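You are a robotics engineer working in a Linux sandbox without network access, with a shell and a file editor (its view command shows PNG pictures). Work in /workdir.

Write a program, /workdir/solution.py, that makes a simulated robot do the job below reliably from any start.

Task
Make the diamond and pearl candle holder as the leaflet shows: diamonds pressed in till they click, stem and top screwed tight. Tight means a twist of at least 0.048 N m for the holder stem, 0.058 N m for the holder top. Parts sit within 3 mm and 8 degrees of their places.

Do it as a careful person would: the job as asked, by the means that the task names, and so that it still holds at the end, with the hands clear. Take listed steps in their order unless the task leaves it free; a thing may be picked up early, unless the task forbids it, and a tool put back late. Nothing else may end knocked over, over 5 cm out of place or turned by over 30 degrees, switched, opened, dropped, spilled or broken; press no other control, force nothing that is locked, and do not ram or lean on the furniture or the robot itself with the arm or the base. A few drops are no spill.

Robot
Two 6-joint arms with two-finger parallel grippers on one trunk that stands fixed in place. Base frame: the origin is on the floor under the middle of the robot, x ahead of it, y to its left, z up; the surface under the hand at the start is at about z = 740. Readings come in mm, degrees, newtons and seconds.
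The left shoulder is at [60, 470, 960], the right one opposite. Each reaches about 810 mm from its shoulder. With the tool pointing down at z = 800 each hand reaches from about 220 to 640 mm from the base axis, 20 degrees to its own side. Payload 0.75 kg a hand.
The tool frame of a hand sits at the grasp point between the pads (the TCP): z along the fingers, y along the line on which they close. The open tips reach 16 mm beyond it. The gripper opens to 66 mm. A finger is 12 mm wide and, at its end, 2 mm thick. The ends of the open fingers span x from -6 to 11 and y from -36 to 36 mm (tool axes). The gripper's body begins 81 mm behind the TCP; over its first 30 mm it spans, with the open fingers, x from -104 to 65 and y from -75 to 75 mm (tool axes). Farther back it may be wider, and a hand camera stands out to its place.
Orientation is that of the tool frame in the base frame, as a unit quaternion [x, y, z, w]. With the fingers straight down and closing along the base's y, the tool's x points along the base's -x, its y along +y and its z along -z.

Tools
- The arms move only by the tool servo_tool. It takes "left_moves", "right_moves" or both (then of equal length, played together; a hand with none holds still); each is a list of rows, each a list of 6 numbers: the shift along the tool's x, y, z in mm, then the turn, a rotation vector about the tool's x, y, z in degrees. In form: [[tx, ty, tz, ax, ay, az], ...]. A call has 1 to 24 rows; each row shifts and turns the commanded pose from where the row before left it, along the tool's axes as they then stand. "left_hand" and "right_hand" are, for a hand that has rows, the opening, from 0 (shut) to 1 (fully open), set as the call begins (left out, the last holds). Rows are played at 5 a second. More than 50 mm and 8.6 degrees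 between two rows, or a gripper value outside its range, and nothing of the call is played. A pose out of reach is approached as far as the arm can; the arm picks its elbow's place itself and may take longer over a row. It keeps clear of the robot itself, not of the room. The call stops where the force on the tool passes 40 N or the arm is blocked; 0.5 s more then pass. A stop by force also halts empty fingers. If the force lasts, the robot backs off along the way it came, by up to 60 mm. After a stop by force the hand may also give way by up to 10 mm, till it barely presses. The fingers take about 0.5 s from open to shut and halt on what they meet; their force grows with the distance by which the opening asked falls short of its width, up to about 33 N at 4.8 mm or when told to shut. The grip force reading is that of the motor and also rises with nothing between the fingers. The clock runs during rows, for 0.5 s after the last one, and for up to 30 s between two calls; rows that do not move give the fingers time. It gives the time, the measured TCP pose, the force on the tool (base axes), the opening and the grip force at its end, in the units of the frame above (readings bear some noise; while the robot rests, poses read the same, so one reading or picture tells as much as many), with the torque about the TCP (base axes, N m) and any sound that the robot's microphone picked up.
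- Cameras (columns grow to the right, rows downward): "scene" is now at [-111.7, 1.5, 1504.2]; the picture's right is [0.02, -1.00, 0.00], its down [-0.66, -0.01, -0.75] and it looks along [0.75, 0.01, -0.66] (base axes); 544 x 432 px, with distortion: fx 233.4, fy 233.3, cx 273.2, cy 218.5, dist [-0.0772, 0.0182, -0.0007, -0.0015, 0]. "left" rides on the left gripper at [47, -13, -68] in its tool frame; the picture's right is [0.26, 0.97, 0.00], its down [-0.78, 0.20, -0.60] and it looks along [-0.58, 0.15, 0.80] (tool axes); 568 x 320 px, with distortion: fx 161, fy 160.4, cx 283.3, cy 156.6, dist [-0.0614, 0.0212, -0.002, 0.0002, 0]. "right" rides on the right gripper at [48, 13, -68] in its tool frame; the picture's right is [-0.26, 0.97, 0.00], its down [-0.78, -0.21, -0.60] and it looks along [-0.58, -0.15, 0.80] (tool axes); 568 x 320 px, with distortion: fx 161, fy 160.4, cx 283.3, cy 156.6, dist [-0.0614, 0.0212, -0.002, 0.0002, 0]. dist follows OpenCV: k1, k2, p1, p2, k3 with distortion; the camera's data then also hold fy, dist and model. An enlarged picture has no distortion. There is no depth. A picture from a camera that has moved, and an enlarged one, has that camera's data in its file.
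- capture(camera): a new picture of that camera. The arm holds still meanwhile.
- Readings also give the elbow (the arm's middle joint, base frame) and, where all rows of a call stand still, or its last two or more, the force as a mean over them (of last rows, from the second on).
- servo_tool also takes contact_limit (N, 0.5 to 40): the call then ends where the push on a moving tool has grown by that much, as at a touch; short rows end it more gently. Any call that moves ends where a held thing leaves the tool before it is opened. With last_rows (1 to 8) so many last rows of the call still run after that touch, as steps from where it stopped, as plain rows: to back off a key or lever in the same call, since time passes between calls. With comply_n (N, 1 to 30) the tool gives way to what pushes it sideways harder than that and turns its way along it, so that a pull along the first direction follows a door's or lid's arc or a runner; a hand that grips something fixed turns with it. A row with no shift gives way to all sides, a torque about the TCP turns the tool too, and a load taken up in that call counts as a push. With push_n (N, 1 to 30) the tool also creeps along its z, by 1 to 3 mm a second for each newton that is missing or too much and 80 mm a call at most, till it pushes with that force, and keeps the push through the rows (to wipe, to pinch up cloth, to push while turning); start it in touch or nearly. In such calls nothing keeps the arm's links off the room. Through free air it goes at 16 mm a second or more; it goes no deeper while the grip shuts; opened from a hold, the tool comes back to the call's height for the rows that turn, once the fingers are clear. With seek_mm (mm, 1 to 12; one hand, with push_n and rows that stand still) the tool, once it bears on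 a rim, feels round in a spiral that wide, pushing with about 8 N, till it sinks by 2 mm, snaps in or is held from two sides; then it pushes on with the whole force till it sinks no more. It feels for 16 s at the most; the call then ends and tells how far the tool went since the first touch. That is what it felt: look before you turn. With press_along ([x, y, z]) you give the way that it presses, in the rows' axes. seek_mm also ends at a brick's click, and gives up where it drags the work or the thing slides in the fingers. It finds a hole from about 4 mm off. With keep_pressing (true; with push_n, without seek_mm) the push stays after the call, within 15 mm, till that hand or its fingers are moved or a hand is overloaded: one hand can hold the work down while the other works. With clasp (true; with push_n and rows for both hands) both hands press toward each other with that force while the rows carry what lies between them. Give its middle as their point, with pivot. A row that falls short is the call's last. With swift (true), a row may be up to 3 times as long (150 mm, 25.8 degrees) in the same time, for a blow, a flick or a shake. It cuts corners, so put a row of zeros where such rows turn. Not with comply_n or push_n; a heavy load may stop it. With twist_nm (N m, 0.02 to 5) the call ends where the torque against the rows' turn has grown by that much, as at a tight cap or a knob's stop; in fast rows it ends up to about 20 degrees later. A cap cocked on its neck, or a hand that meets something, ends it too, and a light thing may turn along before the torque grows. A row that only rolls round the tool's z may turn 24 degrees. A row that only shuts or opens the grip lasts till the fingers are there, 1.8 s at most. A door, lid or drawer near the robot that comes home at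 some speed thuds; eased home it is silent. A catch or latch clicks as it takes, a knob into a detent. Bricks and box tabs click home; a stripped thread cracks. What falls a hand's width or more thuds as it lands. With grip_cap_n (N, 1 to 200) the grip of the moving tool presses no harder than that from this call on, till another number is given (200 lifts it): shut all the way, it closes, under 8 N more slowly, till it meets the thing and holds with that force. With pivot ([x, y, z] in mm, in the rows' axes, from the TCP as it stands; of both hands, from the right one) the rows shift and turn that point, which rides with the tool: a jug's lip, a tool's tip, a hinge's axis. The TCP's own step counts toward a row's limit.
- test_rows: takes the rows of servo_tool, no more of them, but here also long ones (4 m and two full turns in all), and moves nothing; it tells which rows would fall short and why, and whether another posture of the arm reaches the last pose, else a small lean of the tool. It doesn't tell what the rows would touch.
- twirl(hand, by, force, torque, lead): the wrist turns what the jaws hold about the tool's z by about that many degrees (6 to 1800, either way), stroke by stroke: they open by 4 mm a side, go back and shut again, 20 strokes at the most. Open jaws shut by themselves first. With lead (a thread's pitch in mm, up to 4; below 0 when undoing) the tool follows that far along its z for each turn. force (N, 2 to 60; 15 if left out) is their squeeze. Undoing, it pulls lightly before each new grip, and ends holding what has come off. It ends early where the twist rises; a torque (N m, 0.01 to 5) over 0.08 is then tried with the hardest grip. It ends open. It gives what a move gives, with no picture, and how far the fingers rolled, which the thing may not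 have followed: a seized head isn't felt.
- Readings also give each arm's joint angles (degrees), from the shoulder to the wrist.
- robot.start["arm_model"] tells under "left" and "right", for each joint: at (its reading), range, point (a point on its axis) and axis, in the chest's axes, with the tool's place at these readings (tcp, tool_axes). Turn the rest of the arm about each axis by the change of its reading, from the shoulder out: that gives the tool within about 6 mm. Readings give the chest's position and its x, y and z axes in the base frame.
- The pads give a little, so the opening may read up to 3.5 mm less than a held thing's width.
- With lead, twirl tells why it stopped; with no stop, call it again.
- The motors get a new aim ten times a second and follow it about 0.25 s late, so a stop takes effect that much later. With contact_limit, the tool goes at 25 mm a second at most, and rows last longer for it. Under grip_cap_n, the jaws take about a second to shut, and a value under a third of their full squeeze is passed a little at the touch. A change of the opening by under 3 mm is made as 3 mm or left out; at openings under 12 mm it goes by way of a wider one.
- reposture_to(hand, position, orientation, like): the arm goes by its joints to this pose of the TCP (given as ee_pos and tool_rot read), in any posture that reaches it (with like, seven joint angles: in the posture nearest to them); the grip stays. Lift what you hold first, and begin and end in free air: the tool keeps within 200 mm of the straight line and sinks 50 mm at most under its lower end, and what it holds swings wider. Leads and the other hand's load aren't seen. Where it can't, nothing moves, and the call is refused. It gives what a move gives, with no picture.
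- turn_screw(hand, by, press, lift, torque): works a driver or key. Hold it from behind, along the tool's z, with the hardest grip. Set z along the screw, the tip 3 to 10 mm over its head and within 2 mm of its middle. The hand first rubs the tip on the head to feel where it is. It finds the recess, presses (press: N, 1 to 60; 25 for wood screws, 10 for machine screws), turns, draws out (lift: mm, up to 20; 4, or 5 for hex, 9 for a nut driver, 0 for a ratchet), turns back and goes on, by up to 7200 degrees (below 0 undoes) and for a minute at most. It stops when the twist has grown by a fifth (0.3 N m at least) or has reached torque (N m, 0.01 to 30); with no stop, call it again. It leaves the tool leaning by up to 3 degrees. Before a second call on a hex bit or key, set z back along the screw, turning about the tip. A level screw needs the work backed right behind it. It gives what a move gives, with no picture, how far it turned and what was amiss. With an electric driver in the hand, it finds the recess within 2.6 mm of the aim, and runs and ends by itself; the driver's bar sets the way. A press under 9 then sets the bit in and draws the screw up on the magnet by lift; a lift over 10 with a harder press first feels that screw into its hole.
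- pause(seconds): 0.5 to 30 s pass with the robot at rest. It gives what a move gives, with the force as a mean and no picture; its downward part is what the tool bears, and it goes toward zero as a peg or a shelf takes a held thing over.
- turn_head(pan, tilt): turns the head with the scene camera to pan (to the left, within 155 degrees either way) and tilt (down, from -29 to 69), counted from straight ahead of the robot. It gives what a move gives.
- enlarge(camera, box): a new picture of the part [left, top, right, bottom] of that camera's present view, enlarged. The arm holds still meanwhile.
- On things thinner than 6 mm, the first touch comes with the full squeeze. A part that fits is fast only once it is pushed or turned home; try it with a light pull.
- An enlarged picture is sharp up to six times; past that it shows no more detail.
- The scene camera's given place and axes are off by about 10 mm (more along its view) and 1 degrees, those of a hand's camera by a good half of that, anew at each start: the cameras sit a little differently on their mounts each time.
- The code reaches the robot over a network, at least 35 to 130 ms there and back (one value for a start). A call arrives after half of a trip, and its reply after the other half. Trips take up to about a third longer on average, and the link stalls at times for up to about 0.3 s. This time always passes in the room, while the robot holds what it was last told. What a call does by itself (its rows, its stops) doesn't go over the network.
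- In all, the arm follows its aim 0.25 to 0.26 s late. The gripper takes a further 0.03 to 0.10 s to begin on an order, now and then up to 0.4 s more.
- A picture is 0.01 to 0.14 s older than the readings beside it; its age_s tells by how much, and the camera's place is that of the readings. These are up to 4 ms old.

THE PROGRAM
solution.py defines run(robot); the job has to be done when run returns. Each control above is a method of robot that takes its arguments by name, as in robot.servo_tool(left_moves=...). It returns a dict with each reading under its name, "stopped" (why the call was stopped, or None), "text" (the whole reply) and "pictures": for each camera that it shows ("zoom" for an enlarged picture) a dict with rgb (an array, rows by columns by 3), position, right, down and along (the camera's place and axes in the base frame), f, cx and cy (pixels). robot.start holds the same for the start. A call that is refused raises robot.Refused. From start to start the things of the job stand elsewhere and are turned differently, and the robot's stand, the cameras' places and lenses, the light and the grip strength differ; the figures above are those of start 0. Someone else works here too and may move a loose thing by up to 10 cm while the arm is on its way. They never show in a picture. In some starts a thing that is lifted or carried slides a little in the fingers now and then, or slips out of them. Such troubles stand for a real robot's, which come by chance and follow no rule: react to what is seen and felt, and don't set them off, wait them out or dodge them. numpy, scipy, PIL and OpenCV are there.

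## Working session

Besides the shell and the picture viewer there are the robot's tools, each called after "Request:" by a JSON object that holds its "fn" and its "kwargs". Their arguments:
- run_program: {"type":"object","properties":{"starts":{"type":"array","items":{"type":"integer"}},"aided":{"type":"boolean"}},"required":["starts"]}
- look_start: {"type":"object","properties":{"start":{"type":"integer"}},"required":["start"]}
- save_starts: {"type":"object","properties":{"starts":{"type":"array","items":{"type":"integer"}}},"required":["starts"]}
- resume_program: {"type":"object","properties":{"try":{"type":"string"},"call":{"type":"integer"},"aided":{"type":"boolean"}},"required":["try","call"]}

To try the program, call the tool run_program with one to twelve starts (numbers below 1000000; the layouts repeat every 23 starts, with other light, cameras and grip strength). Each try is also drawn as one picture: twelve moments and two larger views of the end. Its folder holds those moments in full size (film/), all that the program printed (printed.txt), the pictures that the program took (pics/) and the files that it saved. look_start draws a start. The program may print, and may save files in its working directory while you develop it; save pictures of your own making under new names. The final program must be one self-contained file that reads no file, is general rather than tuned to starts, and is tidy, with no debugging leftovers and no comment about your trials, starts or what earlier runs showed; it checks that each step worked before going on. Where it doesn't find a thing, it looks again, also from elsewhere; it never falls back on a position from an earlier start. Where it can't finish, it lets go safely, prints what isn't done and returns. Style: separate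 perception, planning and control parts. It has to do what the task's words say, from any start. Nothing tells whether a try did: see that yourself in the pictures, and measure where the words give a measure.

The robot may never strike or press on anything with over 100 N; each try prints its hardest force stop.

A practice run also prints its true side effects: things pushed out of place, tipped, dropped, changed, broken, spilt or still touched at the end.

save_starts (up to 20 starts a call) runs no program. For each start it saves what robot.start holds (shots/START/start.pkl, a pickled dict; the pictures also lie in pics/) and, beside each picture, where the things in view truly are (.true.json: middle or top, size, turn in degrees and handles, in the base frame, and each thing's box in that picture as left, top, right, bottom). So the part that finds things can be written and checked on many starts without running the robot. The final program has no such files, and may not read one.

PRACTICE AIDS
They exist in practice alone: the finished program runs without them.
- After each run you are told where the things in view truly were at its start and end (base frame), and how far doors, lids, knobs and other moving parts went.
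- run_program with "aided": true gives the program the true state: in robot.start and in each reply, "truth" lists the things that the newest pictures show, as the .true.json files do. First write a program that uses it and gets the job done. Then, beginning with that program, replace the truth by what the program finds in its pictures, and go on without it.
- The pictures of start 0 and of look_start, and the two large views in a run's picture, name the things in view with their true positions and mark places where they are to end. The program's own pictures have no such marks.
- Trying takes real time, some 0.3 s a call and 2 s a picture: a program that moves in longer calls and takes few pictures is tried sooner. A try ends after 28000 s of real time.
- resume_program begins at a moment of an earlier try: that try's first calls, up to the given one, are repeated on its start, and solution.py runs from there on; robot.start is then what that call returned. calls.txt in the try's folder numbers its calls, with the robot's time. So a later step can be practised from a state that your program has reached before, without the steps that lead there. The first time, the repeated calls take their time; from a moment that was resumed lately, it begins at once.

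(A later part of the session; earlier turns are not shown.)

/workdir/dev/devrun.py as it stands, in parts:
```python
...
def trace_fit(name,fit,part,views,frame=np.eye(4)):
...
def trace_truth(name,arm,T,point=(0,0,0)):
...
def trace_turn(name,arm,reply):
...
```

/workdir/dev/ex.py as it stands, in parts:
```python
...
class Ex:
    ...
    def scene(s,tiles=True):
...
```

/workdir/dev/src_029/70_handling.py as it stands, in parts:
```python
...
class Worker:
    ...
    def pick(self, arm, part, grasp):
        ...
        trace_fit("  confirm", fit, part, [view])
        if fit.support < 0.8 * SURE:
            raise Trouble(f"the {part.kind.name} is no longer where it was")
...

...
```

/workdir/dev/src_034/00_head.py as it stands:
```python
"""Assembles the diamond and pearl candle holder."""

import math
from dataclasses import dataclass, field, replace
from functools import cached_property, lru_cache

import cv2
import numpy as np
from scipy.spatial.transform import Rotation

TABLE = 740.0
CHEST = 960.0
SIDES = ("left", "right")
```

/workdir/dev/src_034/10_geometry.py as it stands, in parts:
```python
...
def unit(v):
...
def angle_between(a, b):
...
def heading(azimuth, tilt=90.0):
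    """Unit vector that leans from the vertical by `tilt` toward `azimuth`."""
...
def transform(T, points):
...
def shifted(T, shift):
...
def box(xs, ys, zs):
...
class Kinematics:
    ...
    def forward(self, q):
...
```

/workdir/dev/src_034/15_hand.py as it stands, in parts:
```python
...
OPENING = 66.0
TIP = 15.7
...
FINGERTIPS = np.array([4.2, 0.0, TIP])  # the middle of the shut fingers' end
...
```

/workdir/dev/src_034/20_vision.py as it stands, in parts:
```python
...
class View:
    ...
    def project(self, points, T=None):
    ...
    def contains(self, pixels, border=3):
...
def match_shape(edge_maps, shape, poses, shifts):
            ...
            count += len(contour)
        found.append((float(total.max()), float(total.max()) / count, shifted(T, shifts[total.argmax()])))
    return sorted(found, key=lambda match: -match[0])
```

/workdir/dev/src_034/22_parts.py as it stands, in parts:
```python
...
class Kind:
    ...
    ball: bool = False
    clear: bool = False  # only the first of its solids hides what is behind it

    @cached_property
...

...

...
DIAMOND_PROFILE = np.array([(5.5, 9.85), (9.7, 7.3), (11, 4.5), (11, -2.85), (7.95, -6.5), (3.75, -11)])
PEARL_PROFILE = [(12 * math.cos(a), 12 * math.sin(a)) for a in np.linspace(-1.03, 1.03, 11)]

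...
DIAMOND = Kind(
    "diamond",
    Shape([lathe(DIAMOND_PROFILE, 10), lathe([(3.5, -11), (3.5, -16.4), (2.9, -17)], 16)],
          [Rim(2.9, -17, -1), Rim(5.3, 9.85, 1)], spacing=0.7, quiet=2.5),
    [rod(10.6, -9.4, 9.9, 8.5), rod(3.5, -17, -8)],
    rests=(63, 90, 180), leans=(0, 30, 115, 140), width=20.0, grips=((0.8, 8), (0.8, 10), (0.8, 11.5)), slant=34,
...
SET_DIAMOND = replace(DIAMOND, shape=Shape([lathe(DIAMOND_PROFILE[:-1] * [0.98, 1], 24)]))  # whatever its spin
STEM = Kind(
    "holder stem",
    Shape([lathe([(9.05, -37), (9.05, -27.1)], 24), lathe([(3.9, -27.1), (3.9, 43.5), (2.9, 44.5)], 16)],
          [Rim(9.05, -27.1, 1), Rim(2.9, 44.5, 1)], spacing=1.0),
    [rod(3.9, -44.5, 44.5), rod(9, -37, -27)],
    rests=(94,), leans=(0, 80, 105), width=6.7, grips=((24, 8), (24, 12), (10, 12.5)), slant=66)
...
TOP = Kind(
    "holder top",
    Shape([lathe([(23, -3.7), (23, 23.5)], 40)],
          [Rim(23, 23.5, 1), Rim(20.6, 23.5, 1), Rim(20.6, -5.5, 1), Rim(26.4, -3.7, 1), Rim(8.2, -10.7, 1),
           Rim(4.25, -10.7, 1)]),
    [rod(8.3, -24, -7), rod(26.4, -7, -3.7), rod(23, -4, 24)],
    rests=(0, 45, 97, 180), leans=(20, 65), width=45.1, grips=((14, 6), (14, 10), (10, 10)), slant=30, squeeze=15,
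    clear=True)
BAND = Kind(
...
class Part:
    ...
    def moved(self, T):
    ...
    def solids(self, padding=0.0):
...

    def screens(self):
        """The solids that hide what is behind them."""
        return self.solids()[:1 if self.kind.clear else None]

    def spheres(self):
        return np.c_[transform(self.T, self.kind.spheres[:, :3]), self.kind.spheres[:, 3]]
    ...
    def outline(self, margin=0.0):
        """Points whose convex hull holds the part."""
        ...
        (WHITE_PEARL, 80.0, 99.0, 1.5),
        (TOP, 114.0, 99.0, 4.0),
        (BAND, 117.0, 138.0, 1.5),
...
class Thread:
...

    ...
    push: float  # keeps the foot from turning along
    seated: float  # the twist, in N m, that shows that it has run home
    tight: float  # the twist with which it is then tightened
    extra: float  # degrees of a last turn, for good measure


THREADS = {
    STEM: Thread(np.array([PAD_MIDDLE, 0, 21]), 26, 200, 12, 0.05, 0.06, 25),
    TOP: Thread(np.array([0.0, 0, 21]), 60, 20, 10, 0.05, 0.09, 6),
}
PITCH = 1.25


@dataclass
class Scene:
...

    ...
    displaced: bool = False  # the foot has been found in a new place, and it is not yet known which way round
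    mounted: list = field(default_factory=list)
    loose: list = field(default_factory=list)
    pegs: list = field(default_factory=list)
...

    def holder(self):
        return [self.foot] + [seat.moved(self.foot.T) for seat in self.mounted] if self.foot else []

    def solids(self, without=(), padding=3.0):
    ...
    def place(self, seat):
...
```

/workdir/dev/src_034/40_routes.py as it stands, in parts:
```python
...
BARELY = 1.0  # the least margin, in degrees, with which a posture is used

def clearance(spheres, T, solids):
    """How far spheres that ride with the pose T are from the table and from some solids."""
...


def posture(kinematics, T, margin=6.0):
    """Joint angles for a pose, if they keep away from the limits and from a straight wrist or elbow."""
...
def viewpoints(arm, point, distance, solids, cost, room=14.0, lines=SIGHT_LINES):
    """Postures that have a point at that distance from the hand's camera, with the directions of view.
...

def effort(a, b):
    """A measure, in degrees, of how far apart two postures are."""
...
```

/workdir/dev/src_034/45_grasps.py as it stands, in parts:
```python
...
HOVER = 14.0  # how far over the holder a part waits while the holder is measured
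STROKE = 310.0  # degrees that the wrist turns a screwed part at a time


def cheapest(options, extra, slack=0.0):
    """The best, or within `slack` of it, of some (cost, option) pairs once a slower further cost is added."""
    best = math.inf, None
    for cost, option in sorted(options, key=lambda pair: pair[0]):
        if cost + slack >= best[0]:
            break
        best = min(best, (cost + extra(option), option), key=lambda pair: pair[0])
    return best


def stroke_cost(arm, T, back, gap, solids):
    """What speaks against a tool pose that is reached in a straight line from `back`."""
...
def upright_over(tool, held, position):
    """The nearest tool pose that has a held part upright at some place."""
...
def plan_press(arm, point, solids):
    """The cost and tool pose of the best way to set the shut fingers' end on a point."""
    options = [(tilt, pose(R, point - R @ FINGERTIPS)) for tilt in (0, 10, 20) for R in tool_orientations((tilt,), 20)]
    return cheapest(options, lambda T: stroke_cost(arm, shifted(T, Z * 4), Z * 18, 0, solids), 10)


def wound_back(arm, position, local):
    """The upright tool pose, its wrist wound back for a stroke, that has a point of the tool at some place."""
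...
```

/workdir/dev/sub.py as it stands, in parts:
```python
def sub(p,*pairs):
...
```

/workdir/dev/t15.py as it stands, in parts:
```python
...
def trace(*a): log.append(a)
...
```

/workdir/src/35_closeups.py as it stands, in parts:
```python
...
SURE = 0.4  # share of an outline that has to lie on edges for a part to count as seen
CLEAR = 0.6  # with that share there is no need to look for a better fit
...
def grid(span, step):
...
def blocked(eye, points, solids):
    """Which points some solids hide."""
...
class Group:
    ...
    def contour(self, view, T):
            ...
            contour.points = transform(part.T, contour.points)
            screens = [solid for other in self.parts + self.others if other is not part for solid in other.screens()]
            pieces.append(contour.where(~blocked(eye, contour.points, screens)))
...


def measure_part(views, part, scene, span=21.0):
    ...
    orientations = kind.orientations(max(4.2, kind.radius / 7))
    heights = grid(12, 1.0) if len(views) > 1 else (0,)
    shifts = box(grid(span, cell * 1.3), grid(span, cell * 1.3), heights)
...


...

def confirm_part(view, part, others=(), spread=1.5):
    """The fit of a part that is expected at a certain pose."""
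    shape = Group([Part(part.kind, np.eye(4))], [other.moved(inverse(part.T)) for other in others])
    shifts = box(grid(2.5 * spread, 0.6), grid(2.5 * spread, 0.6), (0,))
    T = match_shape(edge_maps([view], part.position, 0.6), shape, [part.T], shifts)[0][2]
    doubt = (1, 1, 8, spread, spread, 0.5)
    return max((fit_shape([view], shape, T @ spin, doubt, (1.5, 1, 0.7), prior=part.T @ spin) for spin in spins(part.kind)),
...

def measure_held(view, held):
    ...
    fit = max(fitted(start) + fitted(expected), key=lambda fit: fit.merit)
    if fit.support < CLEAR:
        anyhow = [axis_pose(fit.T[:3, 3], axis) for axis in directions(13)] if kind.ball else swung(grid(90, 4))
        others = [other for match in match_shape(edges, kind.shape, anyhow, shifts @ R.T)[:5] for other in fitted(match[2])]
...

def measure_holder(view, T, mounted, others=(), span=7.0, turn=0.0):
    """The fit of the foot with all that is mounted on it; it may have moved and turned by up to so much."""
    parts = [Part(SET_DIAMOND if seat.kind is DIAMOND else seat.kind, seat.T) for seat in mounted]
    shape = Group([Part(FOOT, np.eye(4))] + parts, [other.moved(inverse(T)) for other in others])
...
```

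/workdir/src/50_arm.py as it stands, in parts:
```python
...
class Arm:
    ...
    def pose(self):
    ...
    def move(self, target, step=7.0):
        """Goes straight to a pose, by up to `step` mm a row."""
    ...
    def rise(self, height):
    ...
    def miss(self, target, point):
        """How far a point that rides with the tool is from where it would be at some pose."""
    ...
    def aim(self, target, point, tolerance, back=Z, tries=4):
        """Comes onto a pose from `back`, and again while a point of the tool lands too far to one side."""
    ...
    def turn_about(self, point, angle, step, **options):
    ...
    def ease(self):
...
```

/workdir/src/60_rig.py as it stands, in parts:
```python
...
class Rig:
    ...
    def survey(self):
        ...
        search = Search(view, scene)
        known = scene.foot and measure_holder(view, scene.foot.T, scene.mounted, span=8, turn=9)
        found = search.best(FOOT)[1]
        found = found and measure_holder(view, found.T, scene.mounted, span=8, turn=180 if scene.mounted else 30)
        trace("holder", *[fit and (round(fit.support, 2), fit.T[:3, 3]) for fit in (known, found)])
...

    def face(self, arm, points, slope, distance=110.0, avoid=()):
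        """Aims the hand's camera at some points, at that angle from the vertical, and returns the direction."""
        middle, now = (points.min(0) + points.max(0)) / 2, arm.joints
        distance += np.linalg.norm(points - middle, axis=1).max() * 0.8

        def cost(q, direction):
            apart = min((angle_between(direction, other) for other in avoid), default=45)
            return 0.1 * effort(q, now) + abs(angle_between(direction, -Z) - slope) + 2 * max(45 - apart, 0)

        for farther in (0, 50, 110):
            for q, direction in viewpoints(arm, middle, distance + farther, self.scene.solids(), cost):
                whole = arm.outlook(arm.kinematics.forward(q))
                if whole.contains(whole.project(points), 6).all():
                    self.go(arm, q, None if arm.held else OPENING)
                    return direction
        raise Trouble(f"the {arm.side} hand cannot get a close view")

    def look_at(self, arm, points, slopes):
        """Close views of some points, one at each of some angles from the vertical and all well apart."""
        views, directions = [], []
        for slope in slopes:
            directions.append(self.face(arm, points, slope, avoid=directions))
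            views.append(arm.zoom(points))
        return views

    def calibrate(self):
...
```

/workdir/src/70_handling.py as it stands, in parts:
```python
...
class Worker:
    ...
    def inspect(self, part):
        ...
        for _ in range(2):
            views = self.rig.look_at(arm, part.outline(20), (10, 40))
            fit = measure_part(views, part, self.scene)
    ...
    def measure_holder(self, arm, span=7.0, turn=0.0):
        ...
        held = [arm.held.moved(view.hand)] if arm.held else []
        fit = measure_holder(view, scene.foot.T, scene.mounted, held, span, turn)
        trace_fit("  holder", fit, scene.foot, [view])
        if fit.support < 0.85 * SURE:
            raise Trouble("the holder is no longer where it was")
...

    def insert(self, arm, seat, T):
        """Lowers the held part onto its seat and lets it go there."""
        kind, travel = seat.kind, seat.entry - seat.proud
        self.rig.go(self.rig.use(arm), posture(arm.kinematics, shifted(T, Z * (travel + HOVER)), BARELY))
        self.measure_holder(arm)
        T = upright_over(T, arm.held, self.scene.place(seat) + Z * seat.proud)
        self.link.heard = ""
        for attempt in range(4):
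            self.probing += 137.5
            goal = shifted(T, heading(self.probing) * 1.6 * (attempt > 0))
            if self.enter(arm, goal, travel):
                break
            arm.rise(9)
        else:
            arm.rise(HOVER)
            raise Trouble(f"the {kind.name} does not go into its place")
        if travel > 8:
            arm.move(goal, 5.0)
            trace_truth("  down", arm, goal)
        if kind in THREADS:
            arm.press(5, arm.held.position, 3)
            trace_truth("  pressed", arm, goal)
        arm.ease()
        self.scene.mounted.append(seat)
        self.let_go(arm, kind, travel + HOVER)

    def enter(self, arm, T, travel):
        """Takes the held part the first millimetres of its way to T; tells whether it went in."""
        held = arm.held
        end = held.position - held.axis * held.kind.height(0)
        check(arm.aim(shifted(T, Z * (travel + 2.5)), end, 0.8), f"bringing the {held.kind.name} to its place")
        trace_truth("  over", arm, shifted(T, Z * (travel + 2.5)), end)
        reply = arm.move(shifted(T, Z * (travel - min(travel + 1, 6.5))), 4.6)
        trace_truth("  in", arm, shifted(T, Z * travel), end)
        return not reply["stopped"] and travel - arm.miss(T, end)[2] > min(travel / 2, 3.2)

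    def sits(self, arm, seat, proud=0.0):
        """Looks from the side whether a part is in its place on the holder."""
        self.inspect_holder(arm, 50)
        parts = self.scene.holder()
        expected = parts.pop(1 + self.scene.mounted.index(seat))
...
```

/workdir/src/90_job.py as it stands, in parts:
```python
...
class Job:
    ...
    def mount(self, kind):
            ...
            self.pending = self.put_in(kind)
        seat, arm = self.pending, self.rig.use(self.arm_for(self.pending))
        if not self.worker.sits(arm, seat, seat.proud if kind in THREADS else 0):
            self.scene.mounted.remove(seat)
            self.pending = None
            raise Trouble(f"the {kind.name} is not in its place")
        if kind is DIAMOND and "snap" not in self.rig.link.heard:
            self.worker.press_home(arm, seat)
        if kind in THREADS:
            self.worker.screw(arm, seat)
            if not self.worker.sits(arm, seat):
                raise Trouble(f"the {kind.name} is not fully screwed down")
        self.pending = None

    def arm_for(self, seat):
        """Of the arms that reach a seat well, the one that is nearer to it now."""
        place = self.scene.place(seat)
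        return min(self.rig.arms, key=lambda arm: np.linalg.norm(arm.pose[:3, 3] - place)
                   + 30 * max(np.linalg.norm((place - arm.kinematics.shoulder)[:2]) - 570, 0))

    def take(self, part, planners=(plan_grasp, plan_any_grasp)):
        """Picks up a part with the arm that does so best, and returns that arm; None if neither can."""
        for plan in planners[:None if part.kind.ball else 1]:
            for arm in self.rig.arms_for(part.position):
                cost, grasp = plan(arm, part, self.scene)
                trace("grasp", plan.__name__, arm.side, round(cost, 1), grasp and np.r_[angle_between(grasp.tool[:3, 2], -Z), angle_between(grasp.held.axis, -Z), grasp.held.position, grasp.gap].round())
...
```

```bash
cd /workdir; python3 - <<'E'
exec(open('dev/sub.py').read())
sub('src/20_vision.py','float(total.max()) / count,','float(total.max()) / max(count, 1),')
sub('src/22_parts.py',
'''    clear: bool = False  # only the first of its solids hides what is behind it
''','',
'''slant=30, squeeze=15,
    clear=True)''','''slant=30, squeeze=15)''',
'''    def screens(self):
        """The solids that hide what is behind them."""
        return self.solids()[:1 if self.kind.clear else None]

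''','',
'(TOP, 114.0, 99.0, 4.0)','(TOP, 114.0, 99.0, 3.7)',
'''    seated: float  # the twist, in N m, that shows that it has run home
    tight: float  # the twist with which it is then tightened
''','''    tight: float  # the twist, in N m, with which it is tightened once it has run home
''',
'''26, 200, 12, 0.05, 0.06, 25)''','''26, 200, 12, 0.06, 20)''',
'''60, 20, 10, 0.05, 0.09, 6)''','''60, 20, 10, 0.09, 6)''',
'''PITCH = 1.25
''','''PITCH = 1.25
SEATED = 0.05  # the twist that shows that a part has run home
''',
'''    mounted: list = field(default_factory=list)
''','''    mounted: dict = field(default_factory=dict)  # for each seat that is taken, how far its part has yet to go down
''',
'''    def holder(self):
        return [self.foot] + [seat.moved(self.foot.T) for seat in self.mounted] if self.foot else []
''','''    def fittings(self):
        """The mounted parts, in the foot's frame."""
        return [Part(seat.kind, shifted(seat.T, Z * max(proud, 0))) for seat, proud in self.mounted.items()]

    def holder(self):
        return [self.foot] + [part.moved(self.foot.T) for part in self.fittings()] if self.foot else []
''')
sub('src/35_closeups.py',
'other.screens()','other.solids()',
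'heights = grid(12, 1.0)','heights = grid(18, 1.0)',
'''def confirm_part(view, part, others=(), spread=1.5):
    """The fit of a part that is expected at a certain pose."""''','''def confirm_part(view, part, others=(), spread=(1.5, 1.5, 0.5)):
    """The fit of a part that is expected at a certain pose, give or take so many millimetres."""''',
'''box(grid(2.5 * spread, 0.6), grid(2.5 * spread, 0.6), (0,))''','''box(*[grid(2.5 * along, 0.6) for along in spread])''',
'''(1, 1, 8, spread, spread, 0.5)''','''(1, 1, 8, *spread)''',
'''    if fit.support < CLEAR:
''','''    if fit.support < CLEAR or kind.hue and kind.ball:
''',
'''def measure_holder(view, T, mounted, others=(), span=7.0, turn=0.0):''','''def measure_holder(view, T, fittings, others=(), span=7.0, turn=0.0):''',
'''[Part(SET_DIAMOND if seat.kind is DIAMOND else seat.kind, seat.T) for seat in mounted]''','''[Part(SET_DIAMOND, part.T) if part.kind is DIAMOND else part for part in fittings]''')
sub('src/60_rig.py',
'scene.foot.T, scene.mounted, span=8','scene.foot.T, scene.fittings(), span=8',
'found.T, scene.mounted, span=8','found.T, scene.fittings(), span=8',
'''    def face(self, arm, points, slope, distance=110.0, avoid=()):
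        """Aims the hand's camera at some points, at that angle from the vertical, and returns the direction."""
        middle, now = (points.min(0) + points.max(0)) / 2, arm.joints
        distance += np.linalg.norm(points - middle, axis=1).max() * 0.8

        def cost(q, direction):
            apart = min((angle_between(direction, other) for other in avoid), default=45)
            return 0.1 * effort(q, now) + abs(angle_between(direction, -Z) - slope) + 2 * max(45 - apart, 0)

        for farther in (0, 50, 110):
            for q, direction in viewpoints(arm, middle, distance + farther, self.scene.solids(), cost):
                whole = arm.outlook(arm.kinematics.forward(q))
                if whole.contains(whole.project(points), 6).all():
                    self.go(arm, q, None if arm.held else OPENING)
                    return direction
        raise Trouble(f"the {arm.side} hand cannot get a close view")

    def look_at(self, arm, points, slopes):
        """Close views of some points, one at each of some angles from the vertical and all well apart."""
        views, directions = [], []
        for slope in slopes:
            directions.append(self.face(arm, points, slope, avoid=directions))
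            views.append(arm.zoom(points))
        return views
''','''    def face(self, arm, points, slope, distance=110.0, avoid=(), screens=()):
        """Aims the hand's camera at some points, at that angle from the vertical, and returns the direction."""
        way = plan_view(arm, points, slope, distance, avoid, screens, self.scene.solids())
        if way is None:
            raise Trouble(f"the {arm.side} hand cannot get a close view")
        self.go(arm, way[0], None if arm.held else OPENING)
        return way[1]

    def look_at(self, arm, part):
        """Two close views of a part, from above and from the side."""
        views, directions, points = [], [], part.outline(20)
        for slope in (10, 40):
            directions.append(self.face(arm, points, slope, 100, directions, self.scene.solids([part], 0)))
            views.append(arm.zoom(points))
        return views
''')
sub('src/40_routes.py',
'''def effort(a, b):''','''def plan_view(arm, points, slope, distance, avoid, screens, solids):
    """The posture and direction from which to look at some points, past some screens and not along `avoid`."""
    middle, now = (points.min(0) + points.max(0)) / 2, arm.joints
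    distance += np.linalg.norm(points - middle, axis=1).max() * 0.8
    core = middle + box((-12, 0, 12), (-12, 0, 12), (0, 8))

    def cost(q, direction):
        apart = min((angle_between(direction, other) for other in avoid), default=45)
        return 0.1 * effort(q, now) + abs(angle_between(direction, -Z) - slope) + 2 * max(45 - apart, 0)

    def extra(way):
        whole = arm.outlook(arm.kinematics.forward(way[0]))
        if not whole.contains(whole.project(points), 6).all():
            return math.inf
        return 60 * blocked(whole.eye, core, screens).mean()

    for farther in (0, 50, 110):
        ways = islice(viewpoints(arm, middle, distance + farther, solids, cost), 60)
        if way := cheapest([(cost(*way), way) for way in ways], extra)[1]:
            return way
    return None


def effort(a, b):''',
'''def clearance(spheres, T, solids):''','''def cheapest(options, extra, slack=0.0):
    """The best, or within `slack` of it, of some (cost, option) pairs once a slower further cost is added."""
    best = math.inf, None
    for cost, option in sorted(options, key=lambda pair: pair[0]):
        if cost + slack >= best[0]:
            break
        best = min(best, (cost + extra(option), option), key=lambda pair: pair[0])
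    return best


def clearance(spheres, T, solids):''')
sub('src/45_grasps.py','''def cheapest(options, extra, slack=0.0):
    """The best, or within `slack` of it, of some (cost, option) pairs once a slower further cost is added."""
    best = math.inf, None
    for cost, option in sorted(options, key=lambda pair: pair[0]):
        if cost + slack >= best[0]:
            break
        best = min(best, (cost + extra(option), option), key=lambda pair: pair[0])
    return best


''','',
'''    """The cost and tool pose of the best way to set the shut fingers' end on a point."""''','''    """The cost and tool pose of the best way to set the nearly shut fingers' ends about a point."""''',
'''for tilt in (0, 10, 20) for R''','''for tilt in (0, 10) for R''',
'Z * 18, 0, solids), 10)','Z * 18, STRADDLE, solids), 10)',
'''STROKE = 310.0''','''STRADDLE = 13.0  # an opening with which the fingers' ends sit on either side of a diamond's crown
STROKE = 310.0''')
sub('src/00_head.py','''from functools import cached_property, lru_cache
''','''from functools import cached_property, lru_cache
from itertools import islice
''')
s=open('src/70_handling.py').read()
i=s.index('    def insert(self')
s=s[:i]+'''    def insert(self, arm, seat, T):
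        """Lowers the held part onto its seat and lets it go there."""
        kind, travel = seat.kind, seat.entry - seat.proud
        self.rig.go(self.rig.use(arm), posture(arm.kinematics, shifted(T, Z * (travel + HOVER)), BARELY))
        self.measure_holder(arm)
        T = upright_over(T, arm.held, self.scene.place(seat) + Z * seat.proud)
        self.link.heard = ""
        if kind in THREADS:  # it sinks in so little that the rim's height has to be felt first
            rim = self.enter(arm, shifted(T, 6.5 * unit(T[:3, 1] * [1, 1, 0])), travel)
            T = shifted(T, -Z * np.clip(rim, -3, 2))
            arm.rise(9)
        for attempt in range(5):
            self.probing += 137.5
            goal = shifted(T, heading(self.probing) * 1.5 * (attempt > 0))
            if self.enter(arm, goal, travel) > min(0.55 * travel, 3.5):
                break
            arm.rise(9)
        else:
            arm.rise(HOVER)
            raise Trouble(f"the {kind.name} does not go into its place")
        if kind is DIAMOND:
            self.click(arm, arm.held.position)
        elif kind in THREADS:
            arm.press(5, arm.held.position, 3)
        else:
            arm.move(goal, 5.0)
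        trace_truth("  down", arm, goal)
        arm.ease()
        self.scene.mounted[seat] = seat.proud if kind in THREADS else 0.0
        self.let_go(arm, kind, travel + HOVER)

    def enter(self, arm, T, travel):
        """Takes the held part the first millimetres of its way to T; tells how far it got past the rim."""
        held = arm.held
        end = held.position - held.axis * held.kind.height(0)
        check(arm.aim(shifted(T, Z * (travel + 2.5)), end, 0.8), f"bringing the {held.kind.name} to its place")
        trace_truth("  over", arm, shifted(T, Z * (travel + 2.5)), end)
        reply = arm.move(shifted(T, Z * (travel - min(travel + 1, 6.5))), 4.6)
        trace_truth("  in", arm, shifted(T, Z * travel), end)
        if held.kind is DIAMOND and 1.0 < travel - arm.miss(T, end)[2] < 4.5:
            reply = arm.press(8, held.position, 3)
            trace_truth("  funnel", arm, shifted(T, Z * travel), end)
        return -math.inf if reply["stopped"] else travel - arm.miss(T, end)[2]

    def click(self, arm, point):
        """Leans on a diamond with a point of the tool, harder and harder, until it clicks."""
        start = arm.pose
        for more, rows in ((15, 5), (6, 3), (6, 3), (6, 3)):
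            if "snap" in self.link.heard or arm.miss(start, point)[2] < -5:
                break
            reply = arm.press(more, point, rows, 3)
            trace("  press", more, reply[arm.side + "_force"], arm.miss(start, point), self.link.heard)
            if reply["stopped"]:
                break

    def press_home(self, arm, seat):
        """Presses on a diamond that stands in its socket with the fingers' ends."""
        _, T = plan_press(arm, self.scene.place(seat) + Z * CROWN, self.scene.solids())
        if T is None:
            raise Trouble("a diamond is out of reach")
        self.rig.go(arm, posture(arm.kinematics, shifted(T, Z * 22), BARELY), STRADDLE)
        self.measure_holder(arm)
        T[:3, 3] = self.scene.place(seat) + Z * CROWN - T[:3, :3] @ FINGERTIPS
        self.reach(arm, T, "reaching for a diamond")
        self.click(arm, FINGERTIPS)
        arm.rise(25)
        if "snap" not in self.link.heard:
            raise Trouble("a diamond has not clicked")

    def height_on_holder(self, arm, seat):
        """Looks from the side how far a part stands above its seat; None if it is not there."""
        self.inspect_holder(arm, 50)
        parts = self.scene.holder()
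        expected = parts.pop(1 + list(self.scene.mounted).index(seat))
        view = arm.zoom(expected.outline(8))
        fit = confirm_part(view, expected, parts, (0.6, 0.6, 3.0))
        trace_fit("  sits", fit, expected, [view])
        return fit.T[2, 3] - self.scene.place(seat)[2] if fit.support > 0.7 * SURE else None

    def screw(self, arm, seat):
        """Turns a part that stands on its thread, stroke by stroke, until it has run home, and tightens it."""
        kind, thread, proud, stops = seat.kind, THREADS[seat.kind], self.scene.mounted, 0
        clear = kind.height(180) - thread.grip[2] + TIP + 12

        def grip_pose(above=0.0):
            return wound_back(arm, self.scene.place(seat) + Z * (max(proud[seat], 0) + above), thread.grip)

        self.rig.go(arm, posture(arm.kinematics, grip_pose(clear), BARELY), thread.gap)
        try:
            for _ in range(9):
                slipping = kind is STEM and proud[seat] < -0.7
                home = stops > 1 or stops and proud[seat] < 0.5 or slipping
                self.measure_holder(arm)
                self.reach(arm, grip_pose(), f"reaching for the {kind.name}", tolerance=4.0)
                if not self.shut(arm, thread.squeeze, kind.width, kind.width):
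                    raise Trouble(f"the fingers missed the {kind.name}")
                if home:
                    tight = self.twist(arm, seat, 45, 2.5, thread.tight) or kind is STEM
                    if tight:
                        self.twist(arm, seat, thread.extra, 2.5, 3 * thread.tight)
                        return
                    stops = 0
                else:
                    stops = stops + 1 if self.twist(arm, seat, STROKE, 7.5, SEATED) else 0
                arm.set_gap(thread.gap, 3)
                check(arm.rise(14), f"leaving the {kind.name}")
                self.rig.swing(arm, posture(arm.kinematics, grip_pose(14), BARELY))
            raise Trouble(f"the {kind.name} does not get tight")
        finally:
            arm.set_gap(thread.gap, 3)
            arm.rise(clear)

    def twist(self, arm, seat, angle, step, torque):
        """One stroke with a gripped part; tells whether that torque has stopped it."""
        thread = THREADS[seat.kind]
        arm.press(thread.push, thread.grip, 2, 1)
        reply, stroke = arm.turn_about(thread.grip, angle, step, twist_nm=torque)
        self.scene.mounted[seat] -= PITCH * stroke / 360
        trace_turn(f"  stroke {stroke:.0f} {self.scene.mounted[seat]:.2f}", arm, reply)
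        arm.ease()
        self.scene.foot.T[:2, 3] = transform(arm.pose, thread.grip)[:2]
        return "torque" in (reply["stopped"] or "")


'''
open('src/70_handling.py','w').write(s)
sub('src/70_handling.py','self.rig.look_at(arm, part.outline(20), (10, 40))','self.rig.look_at(arm, part)',
'scene.foot.T, scene.mounted, held','scene.foot.T, scene.fittings(), held',
'fit.support < 0.85 * SURE','fit.support < 0.8 * SURE')
sub('src/22_parts.py','''PEARL_PROFILE =''','''CROWN = 10.5  # a little over the top of a diamond that has yet to be pressed in
PEARL_PROFILE =''')
s=open('src/90_job.py').read()
i=s.index('        seat, arm = self.pending'); j=s.index('    def arm_for')
s=s[:i]+'''        seat, arm = self.pending, self.rig.use(self.arm_for(self.pending))
        if kind is not DIAMOND or "snap" not in self.rig.link.heard:
            self.check_place(arm, seat)
        if kind is DIAMOND and "snap" not in self.rig.link.heard:
            self.worker.press_home(arm, seat)
        if kind in THREADS:
            self.worker.screw(arm, seat)
            self.scene.mounted[seat] = 0.0
            if self.check_place(arm, seat) > 2.0:
                raise Trouble(f"the {kind.name} is not fully screwed down")
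        self.pending = None

    def check_place(self, arm, seat):
        """Makes sure that a part is on its seat and returns how far it stands above it."""
        mounted, height = self.scene.mounted, self.worker.height_on_holder(arm, seat)
        if height is None or not -4 < height < 4 + seat.proud * (seat.kind in THREADS):
            del mounted[seat]
            self.pending = None
            raise Trouble(f"the {seat.kind.name} is not in its place")
        if seat.kind in THREADS and height > mounted[seat] + 2.0:
            mounted[seat] = seat.proud
        return height

'''+s[j:]
open('src/90_job.py','w').write(s)
E
grep -n "mounted" src/*.py | grep -v "^src/22\|^src/70\|^src/90"; grep -n "mounted" dev/t16.py dev/t33.py dev/devrun.py | cut -c1-150; dev/build.sh; python3 dev/t30.py '035_*' | awk '{ if ($0 ~ /old 0\.[0-5]/ || $0 ~ /pearl/) print }' | cut -c1-150
```

```text
src/30_survey.py:155:        """The parts that are neither mounted nor, by their kinds, held; the surest of each kind first."""
src/35_closeups.py:122:    """The fit of the foot with all that is mounted on it; it may have moved and turned by up to so much."""
src/45_grasps.py:42:    """Whether a part lies in the fingers so that it can be mounted as it is."""
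src/45_grasps.py:290:        kind, lift, depth = (DIAMOND, 0.8, 9) if seat in scene.mounted else (FOOT, -12, 12.5)
src/60_rig.py:76:        found = found and measure_holder(view, found.T, scene.fittings(), span=8, turn=180 if scene.mounted else 30)
dev/t16.py:37:        p=min((p for p in sc.loose if p.kind is seat.kind),key=lambda p:p.position[0]); plan(p); sc.loose.remove(p); sc.mounted.append(s
dev/t33.py:4:    v=views[0]; h=helds[SIDES.index(v.camera)]; o=[h.moved(v.hand)] if h else []; m=scene.mounted
s0 0104_inspect diamond old 0.52 [ 1.5 -1.9 -0.3 -0.9] new 0.52 [ 1.5 -1.9 -0.3 -0.9] prior [  1.  -5.   0. -27.] 1.4s
s0 0190_inspect diamond old 0.59 [ 2.6  0.6  0.6 -0.9] new 0.59 [ 2.6  0.6  0.6 -0.9] prior [ -0.  -3.  -2. -88.] 1.2s
s0 0423_inspect diamond old 0.48 [ 1.3 -2.7  1.6 18.8] new 0.48 [ 1.3 -2.7  1.6 18.8] prior [ -3.  -2.   3. -57.] 1.4s
s0 0663_inspect white pearl old 0.96 [2.6 0.7 0.8 0.4] new 0.96 [2.6 0.7 0.8 0.4] prior [ 3. -1. -0.  2.] 0.9s
s0 0701_inspect pink pearl old 0.92 [2.3 1.1 1.  0.9] new 0.92 [2.3 1.1 1.  0.9] prior [ 3. -1.  0.  2.] 0.9s
s0 0735_inspect white pearl old 0.85 [ 2.5  1.1  1.3 76.4] new 0.85 [ 2.5  1.1  1.3 76.4] prior [ 3. -1.  0.  1.] 0.9s
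s0 0880_inspect pearl band old 0.66 [2.6 0.8 0.  0.5] new 0.66 [2.6 0.8 0.  0.5] prior [ 4. -1. -0.  1.] 0.7s
s1 0108_inspect diamond old 0.58 [ 9.7  1.3  1.3 -0.6] new 0.58 [ 9.7  1.3  1.3 -0.6] prior [ 10.  -2.   2. -35.] 1.2s
s1 0223_inspect diamond old 0.57 [ 4.6  4.4 -0.3  0.1] new 0.57 [ 4.6  4.4 -0.3  0.1] prior [ 10.  -2.  -1. -26.] 1.1s
s1 0342_inspect diamond old 0.47 [7.2 2.8 2.5 0.5] new 0.47 [7.2 2.8 2.5 0.5] prior [ 4. 10.  0.  1.] 1.1s
s1 0723_inspect holder stem old 0.27 [253.6 -14.7 -38.2  97.4] new 0.27 [253.6 -14.7 -38.2  97.4] prior [241. -17. -47.  93.] 0.6s
s1 0727_inspect holder stem old 0.33 [266.5  -6.1 -46.8  93.2] new 0.33 [266.5  -6.1 -46.8  93.2] prior [254. -15. -38.  97.] 0.7s
s1 0742_inspect holder stem old 0.30 [224.7 -13.7 -43.8  80.1] new 0.30 [224.7 -13.7 -43.8  80.1] prior [241. -17. -47.  93.] 0.6s
s1 0746_inspect holder stem old 0.25 [242.4 -14.8 -44.9  80.8] new 0.25 [242.4 -14.8 -44.9  80.8] prior [225. -14. -44.  80.] 0.6s
s1 0761_inspect holder stem old 0.24 [204.6  -9.5 -35.  106.4] new 0.24 [204.6  -9.5 -35.  106.4] prior [224. -17. -39.  79.] 0.7s
s1 0765_inspect holder stem old 0.44 [194.  -15.3 -36.   90.2] new 0.44 [194.  -15.3 -36.   90.2] prior [205.  -9. -35. 106.] 0.8s
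s1 0785_inspect holder stem old 0.29 [241.5 -13.9 -43.9  79.9] new 0.29 [241.5 -13.9 -43.9  79.9] prior [226. -17. -39.  82.] 0.7s
s1 0789_inspect holder stem old 0.29 [251.2 -14.1 -38.8  89.9] new 0.29 [251.2 -14.1 -38.8  89.9] prior [241. -14. -44.  80.] 0.7s
s1 0804_inspect holder stem old 0.28 [243.8 -13.8 -43.5  78.9] new 0.28 [243.8 -13.8 -43.5  78.9] prior [225. -17. -39.  81.] 0.7s
s1 0808_inspect holder stem old 0.30 [244.3 -14.2 -39.   90.1] new 0.30 [244.3 -14.2 -39.   90.1] prior [244. -14. -43.  79.] 0.7s
s1 0823_inspect holder stem old 0.27 [206.1 -14.6 -41.7  83.5] new 0.27 [206.1 -14.6 -41.7  83.5] prior [190. -18. -47.  94.] 0.6s
s1 0827_inspect holder stem old 0.31 [186.  -14.1 -37.8  90. ] new 0.31 [186.  -14.1 -37.8  90. ] prior [206. -15. -42.  84.] 0.7s
s1 0843_inspect holder stem old 0.25 [237.6 -13.8 -40.9  78.7] new 0.25 [237.6 -13.8 -40.9  78.7] prior [226. -17. -39.  82.] 0.7s
s1 0847_inspect holder stem old 0.29 [250.9 -14.2 -42.1  85.8] new 0.29 [250.9 -14.2 -42.1  85.8] prior [238. -14. -41.  79.] 0.7s
s2 0107_inspect diamond old 0.46 [ 2.8 -5.2 -1.4 -0.1] new 0.46 [ 2.8 -5.2 -1.4 -0.1] prior [ 2. -5.  1.  0.] 1.1s
s2 0111_inspect diamond old 0.54 [ 2.4 -5.2 -1.4 -0.4] new 0.54 [ 2.4 -5.2 -1.4 -0.4] prior [ 3. -5. -1. -0.] 1.1s
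s2 0162_inspect diamond old 0.59 [ 2.7 -4.8 -0.7  0.3] new 0.59 [ 2.7 -4.8 -0.7  0.3] prior [  6.  -0.   6. 112.] 1.7s
s2 0303_inspect diamond old 0.56 [ 4.3 -3.4  0.6  3.4] new 0.56 [ 4.3 -3.4  0.6  3.4] prior [  1.  -8.   3. -64.] 1.3s
s2 0541_inspect white pearl old 0.92 [2.5 0.4 1.8 0.9] new 0.92 [2.5 0.4 1.8 0.9] prior [ 3. -2.  0.  1.] 0.8s
s2 0577_inspect pink pearl old 0.94 [2.5 0.2 1.1 0.6] new 0.94 [2.5 0.2 1.1 0.6] prior [ 4. -2.  0.  1.] 0.8s
s2 0613_inspect white pearl old 0.85 [ 3.9  0.3 -0.8  1.2] new 0.85 [ 3.9  0.3 -0.8  1.2] prior [ 3. -2.  1. -1.] 0.6s
s2 0695_inspect holder top old 0.18 [-4.2 27.6 13.7  0.9] new 0.19 [-4.5 28.5 16.3 -1.8] prior [  6.  46.   1. -42.] 0.7s
s2 0830_inspect pearl band old 0.77 [2.6 0.9 0.5 0.7] new 0.77 [2.6 0.9 0.5 0.7] prior [ 4. -1. -0.  1.] 0.6s
s3 0178_inspect diamond old 0.59 [-0.4 -0.9  0.4  0.2] new 0.59 [-0.4 -0.9  0.4  0.2] prior [ 3. -3.  5. 93.] 1.5s
s3 0219_inspect diamond old 0.20 [ 128.  -232.9   -9.2  116.8] new 0.14 [ 113.5 -235.3  -16.4   88.4] prior [ 125. -236.    3.  141.] 1.4s
s3 0271_inspect diamond old 0.50 [-0.8 -1.1  0.4 -4.3] new 0.50 [-0.8 -1.1  0.4 -4.3] prior [ -6. -10.   4. -34.] 1.2s
s3 0275_inspect diamond old 0.53 [-0.1 -1.4  0.7  2.2] new 0.53 [-0.1 -1.4  0.7  2.2] prior [-1. -1.  0. -4.] 1.1s
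s3 0324_inspect diamond old 0.24 [ -34.6  -15.9   -2.9 -113.1] new 0.54 [-1.1 -0.9  0.4 -0.6] prior [ -18.   -6.    8. -171.] 1.5s
s3 0329_inspect diamond old 0.47 [ -9.7   4.2   9.7 -77.2] new 0.21 [-11.4   3.   10.9 -90. ] prior [ -35.  -16.   -3. -113.] 1.1s
s3 0351_inspect diamond old 0.13 [ -36.5   10.     4.1 -120.3] new 0.29 [ -33.5  -18.2   -5.3 -113.8] prior [ -18.   -6.    8. -172.] 1.5s
s3 0367_inspect diamond old 0.39 [-118.1  -55.8    8.1  -79.6] new 0.38 [-114.9  -56.3   11.6  -87.6] prior [-139.  -58.   -3.  -97.] 1.1s
s3 0371_inspect diamond old 0.31 [-115.1  -57.7    4.7  -59.5] new 0.31 [-115.1  -57.7    4.7  -59.5] prior [-118.  -56.    8.  -80.] 1.4s
s3 0396_inspect diamond old 0.16 [ 115.7 -250.9   -1.2   90.9] new 0.15 [ 114.9 -240.7  -13.8   97.9] prior [ 124. -236.    3.  142.] 1.5s
s3 0413_inspect diamond old 0.27 [-10.9  12.1  21.3 -82.1] new 0.51 [-1.  -1.1  0.5 -0.7] prior [ -18.   -6.    8. -171.] 1.6s
s3 0418_inspect diamond old 0.22 [ -16.3    2.1   19.  -146.8] new 0.37 [ -35.4   -2.4   -2.7 -124.7] prior [-11.  12.  21. -82.] 1.5s
s3 0435_inspect diamond old 0.24 [ -35.6  -13.6   -0.8 -113.5] new 0.21 [ -33.9  -18.3   -5.1 -115.2] prior [ -18.   -6.    8. -171.] 1.5s
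s3 0440_inspect diamond old 0.20 [-10.9   7.4  10.9 -84.8] new 0.17 [-12.8   8.8  12.  -95.5] prior [ -36.  -14.   -1. -113.] 1.1s
s3 0458_inspect diamond old 0.15 [ -36.5   13.3    8.7 -130.2] new 0.21 [ -33.9  -18.5   -4.8 -115.7] prior [ -18.   -6.    8. -171.] 1.4s
s3 0483_inspect diamond old 0.19 [ 128.6 -233.    -8.5  116.4] new 0.23 [ 114.4 -239.1  -14.1   88.8] prior [ 125. -236.    3.  140.] 1.4s
```

```bash
cd /workdir; ls; wc -l src/*; cat dev/build.sh
```

```text
__pycache__
dev
pics
runs
shots
solution.py
src
start0
    16 src/00_head.py
   224 src/10_geometry.py
    55 src/15_hand.py
   399 src/20_vision.py
   242 src/22_parts.py
   140 src/25_calibration.py
   174 src/30_survey.py
   132 src/35_closeups.py
   139 src/40_routes.py
   309 src/45_grasps.py
   199 src/50_arm.py
   178 src/60_rig.py
   266 src/70_handling.py
   140 src/90_job.py
  2613 total
#!/bin/bash
# dev build: dev/build.sh [RUN/stepNN.pkl]
cd /workdir; { cat src/*.py dev/devlib.py dev/devrun.py; echo "RESUME='$1'"; [ -n "$2" ] && cat $2; } > solution.py; python3 -m py_compile solution.py; python3 -m pyflakes solution.py 2>/dev/null | grep -v "redefinition\|imported but"
```

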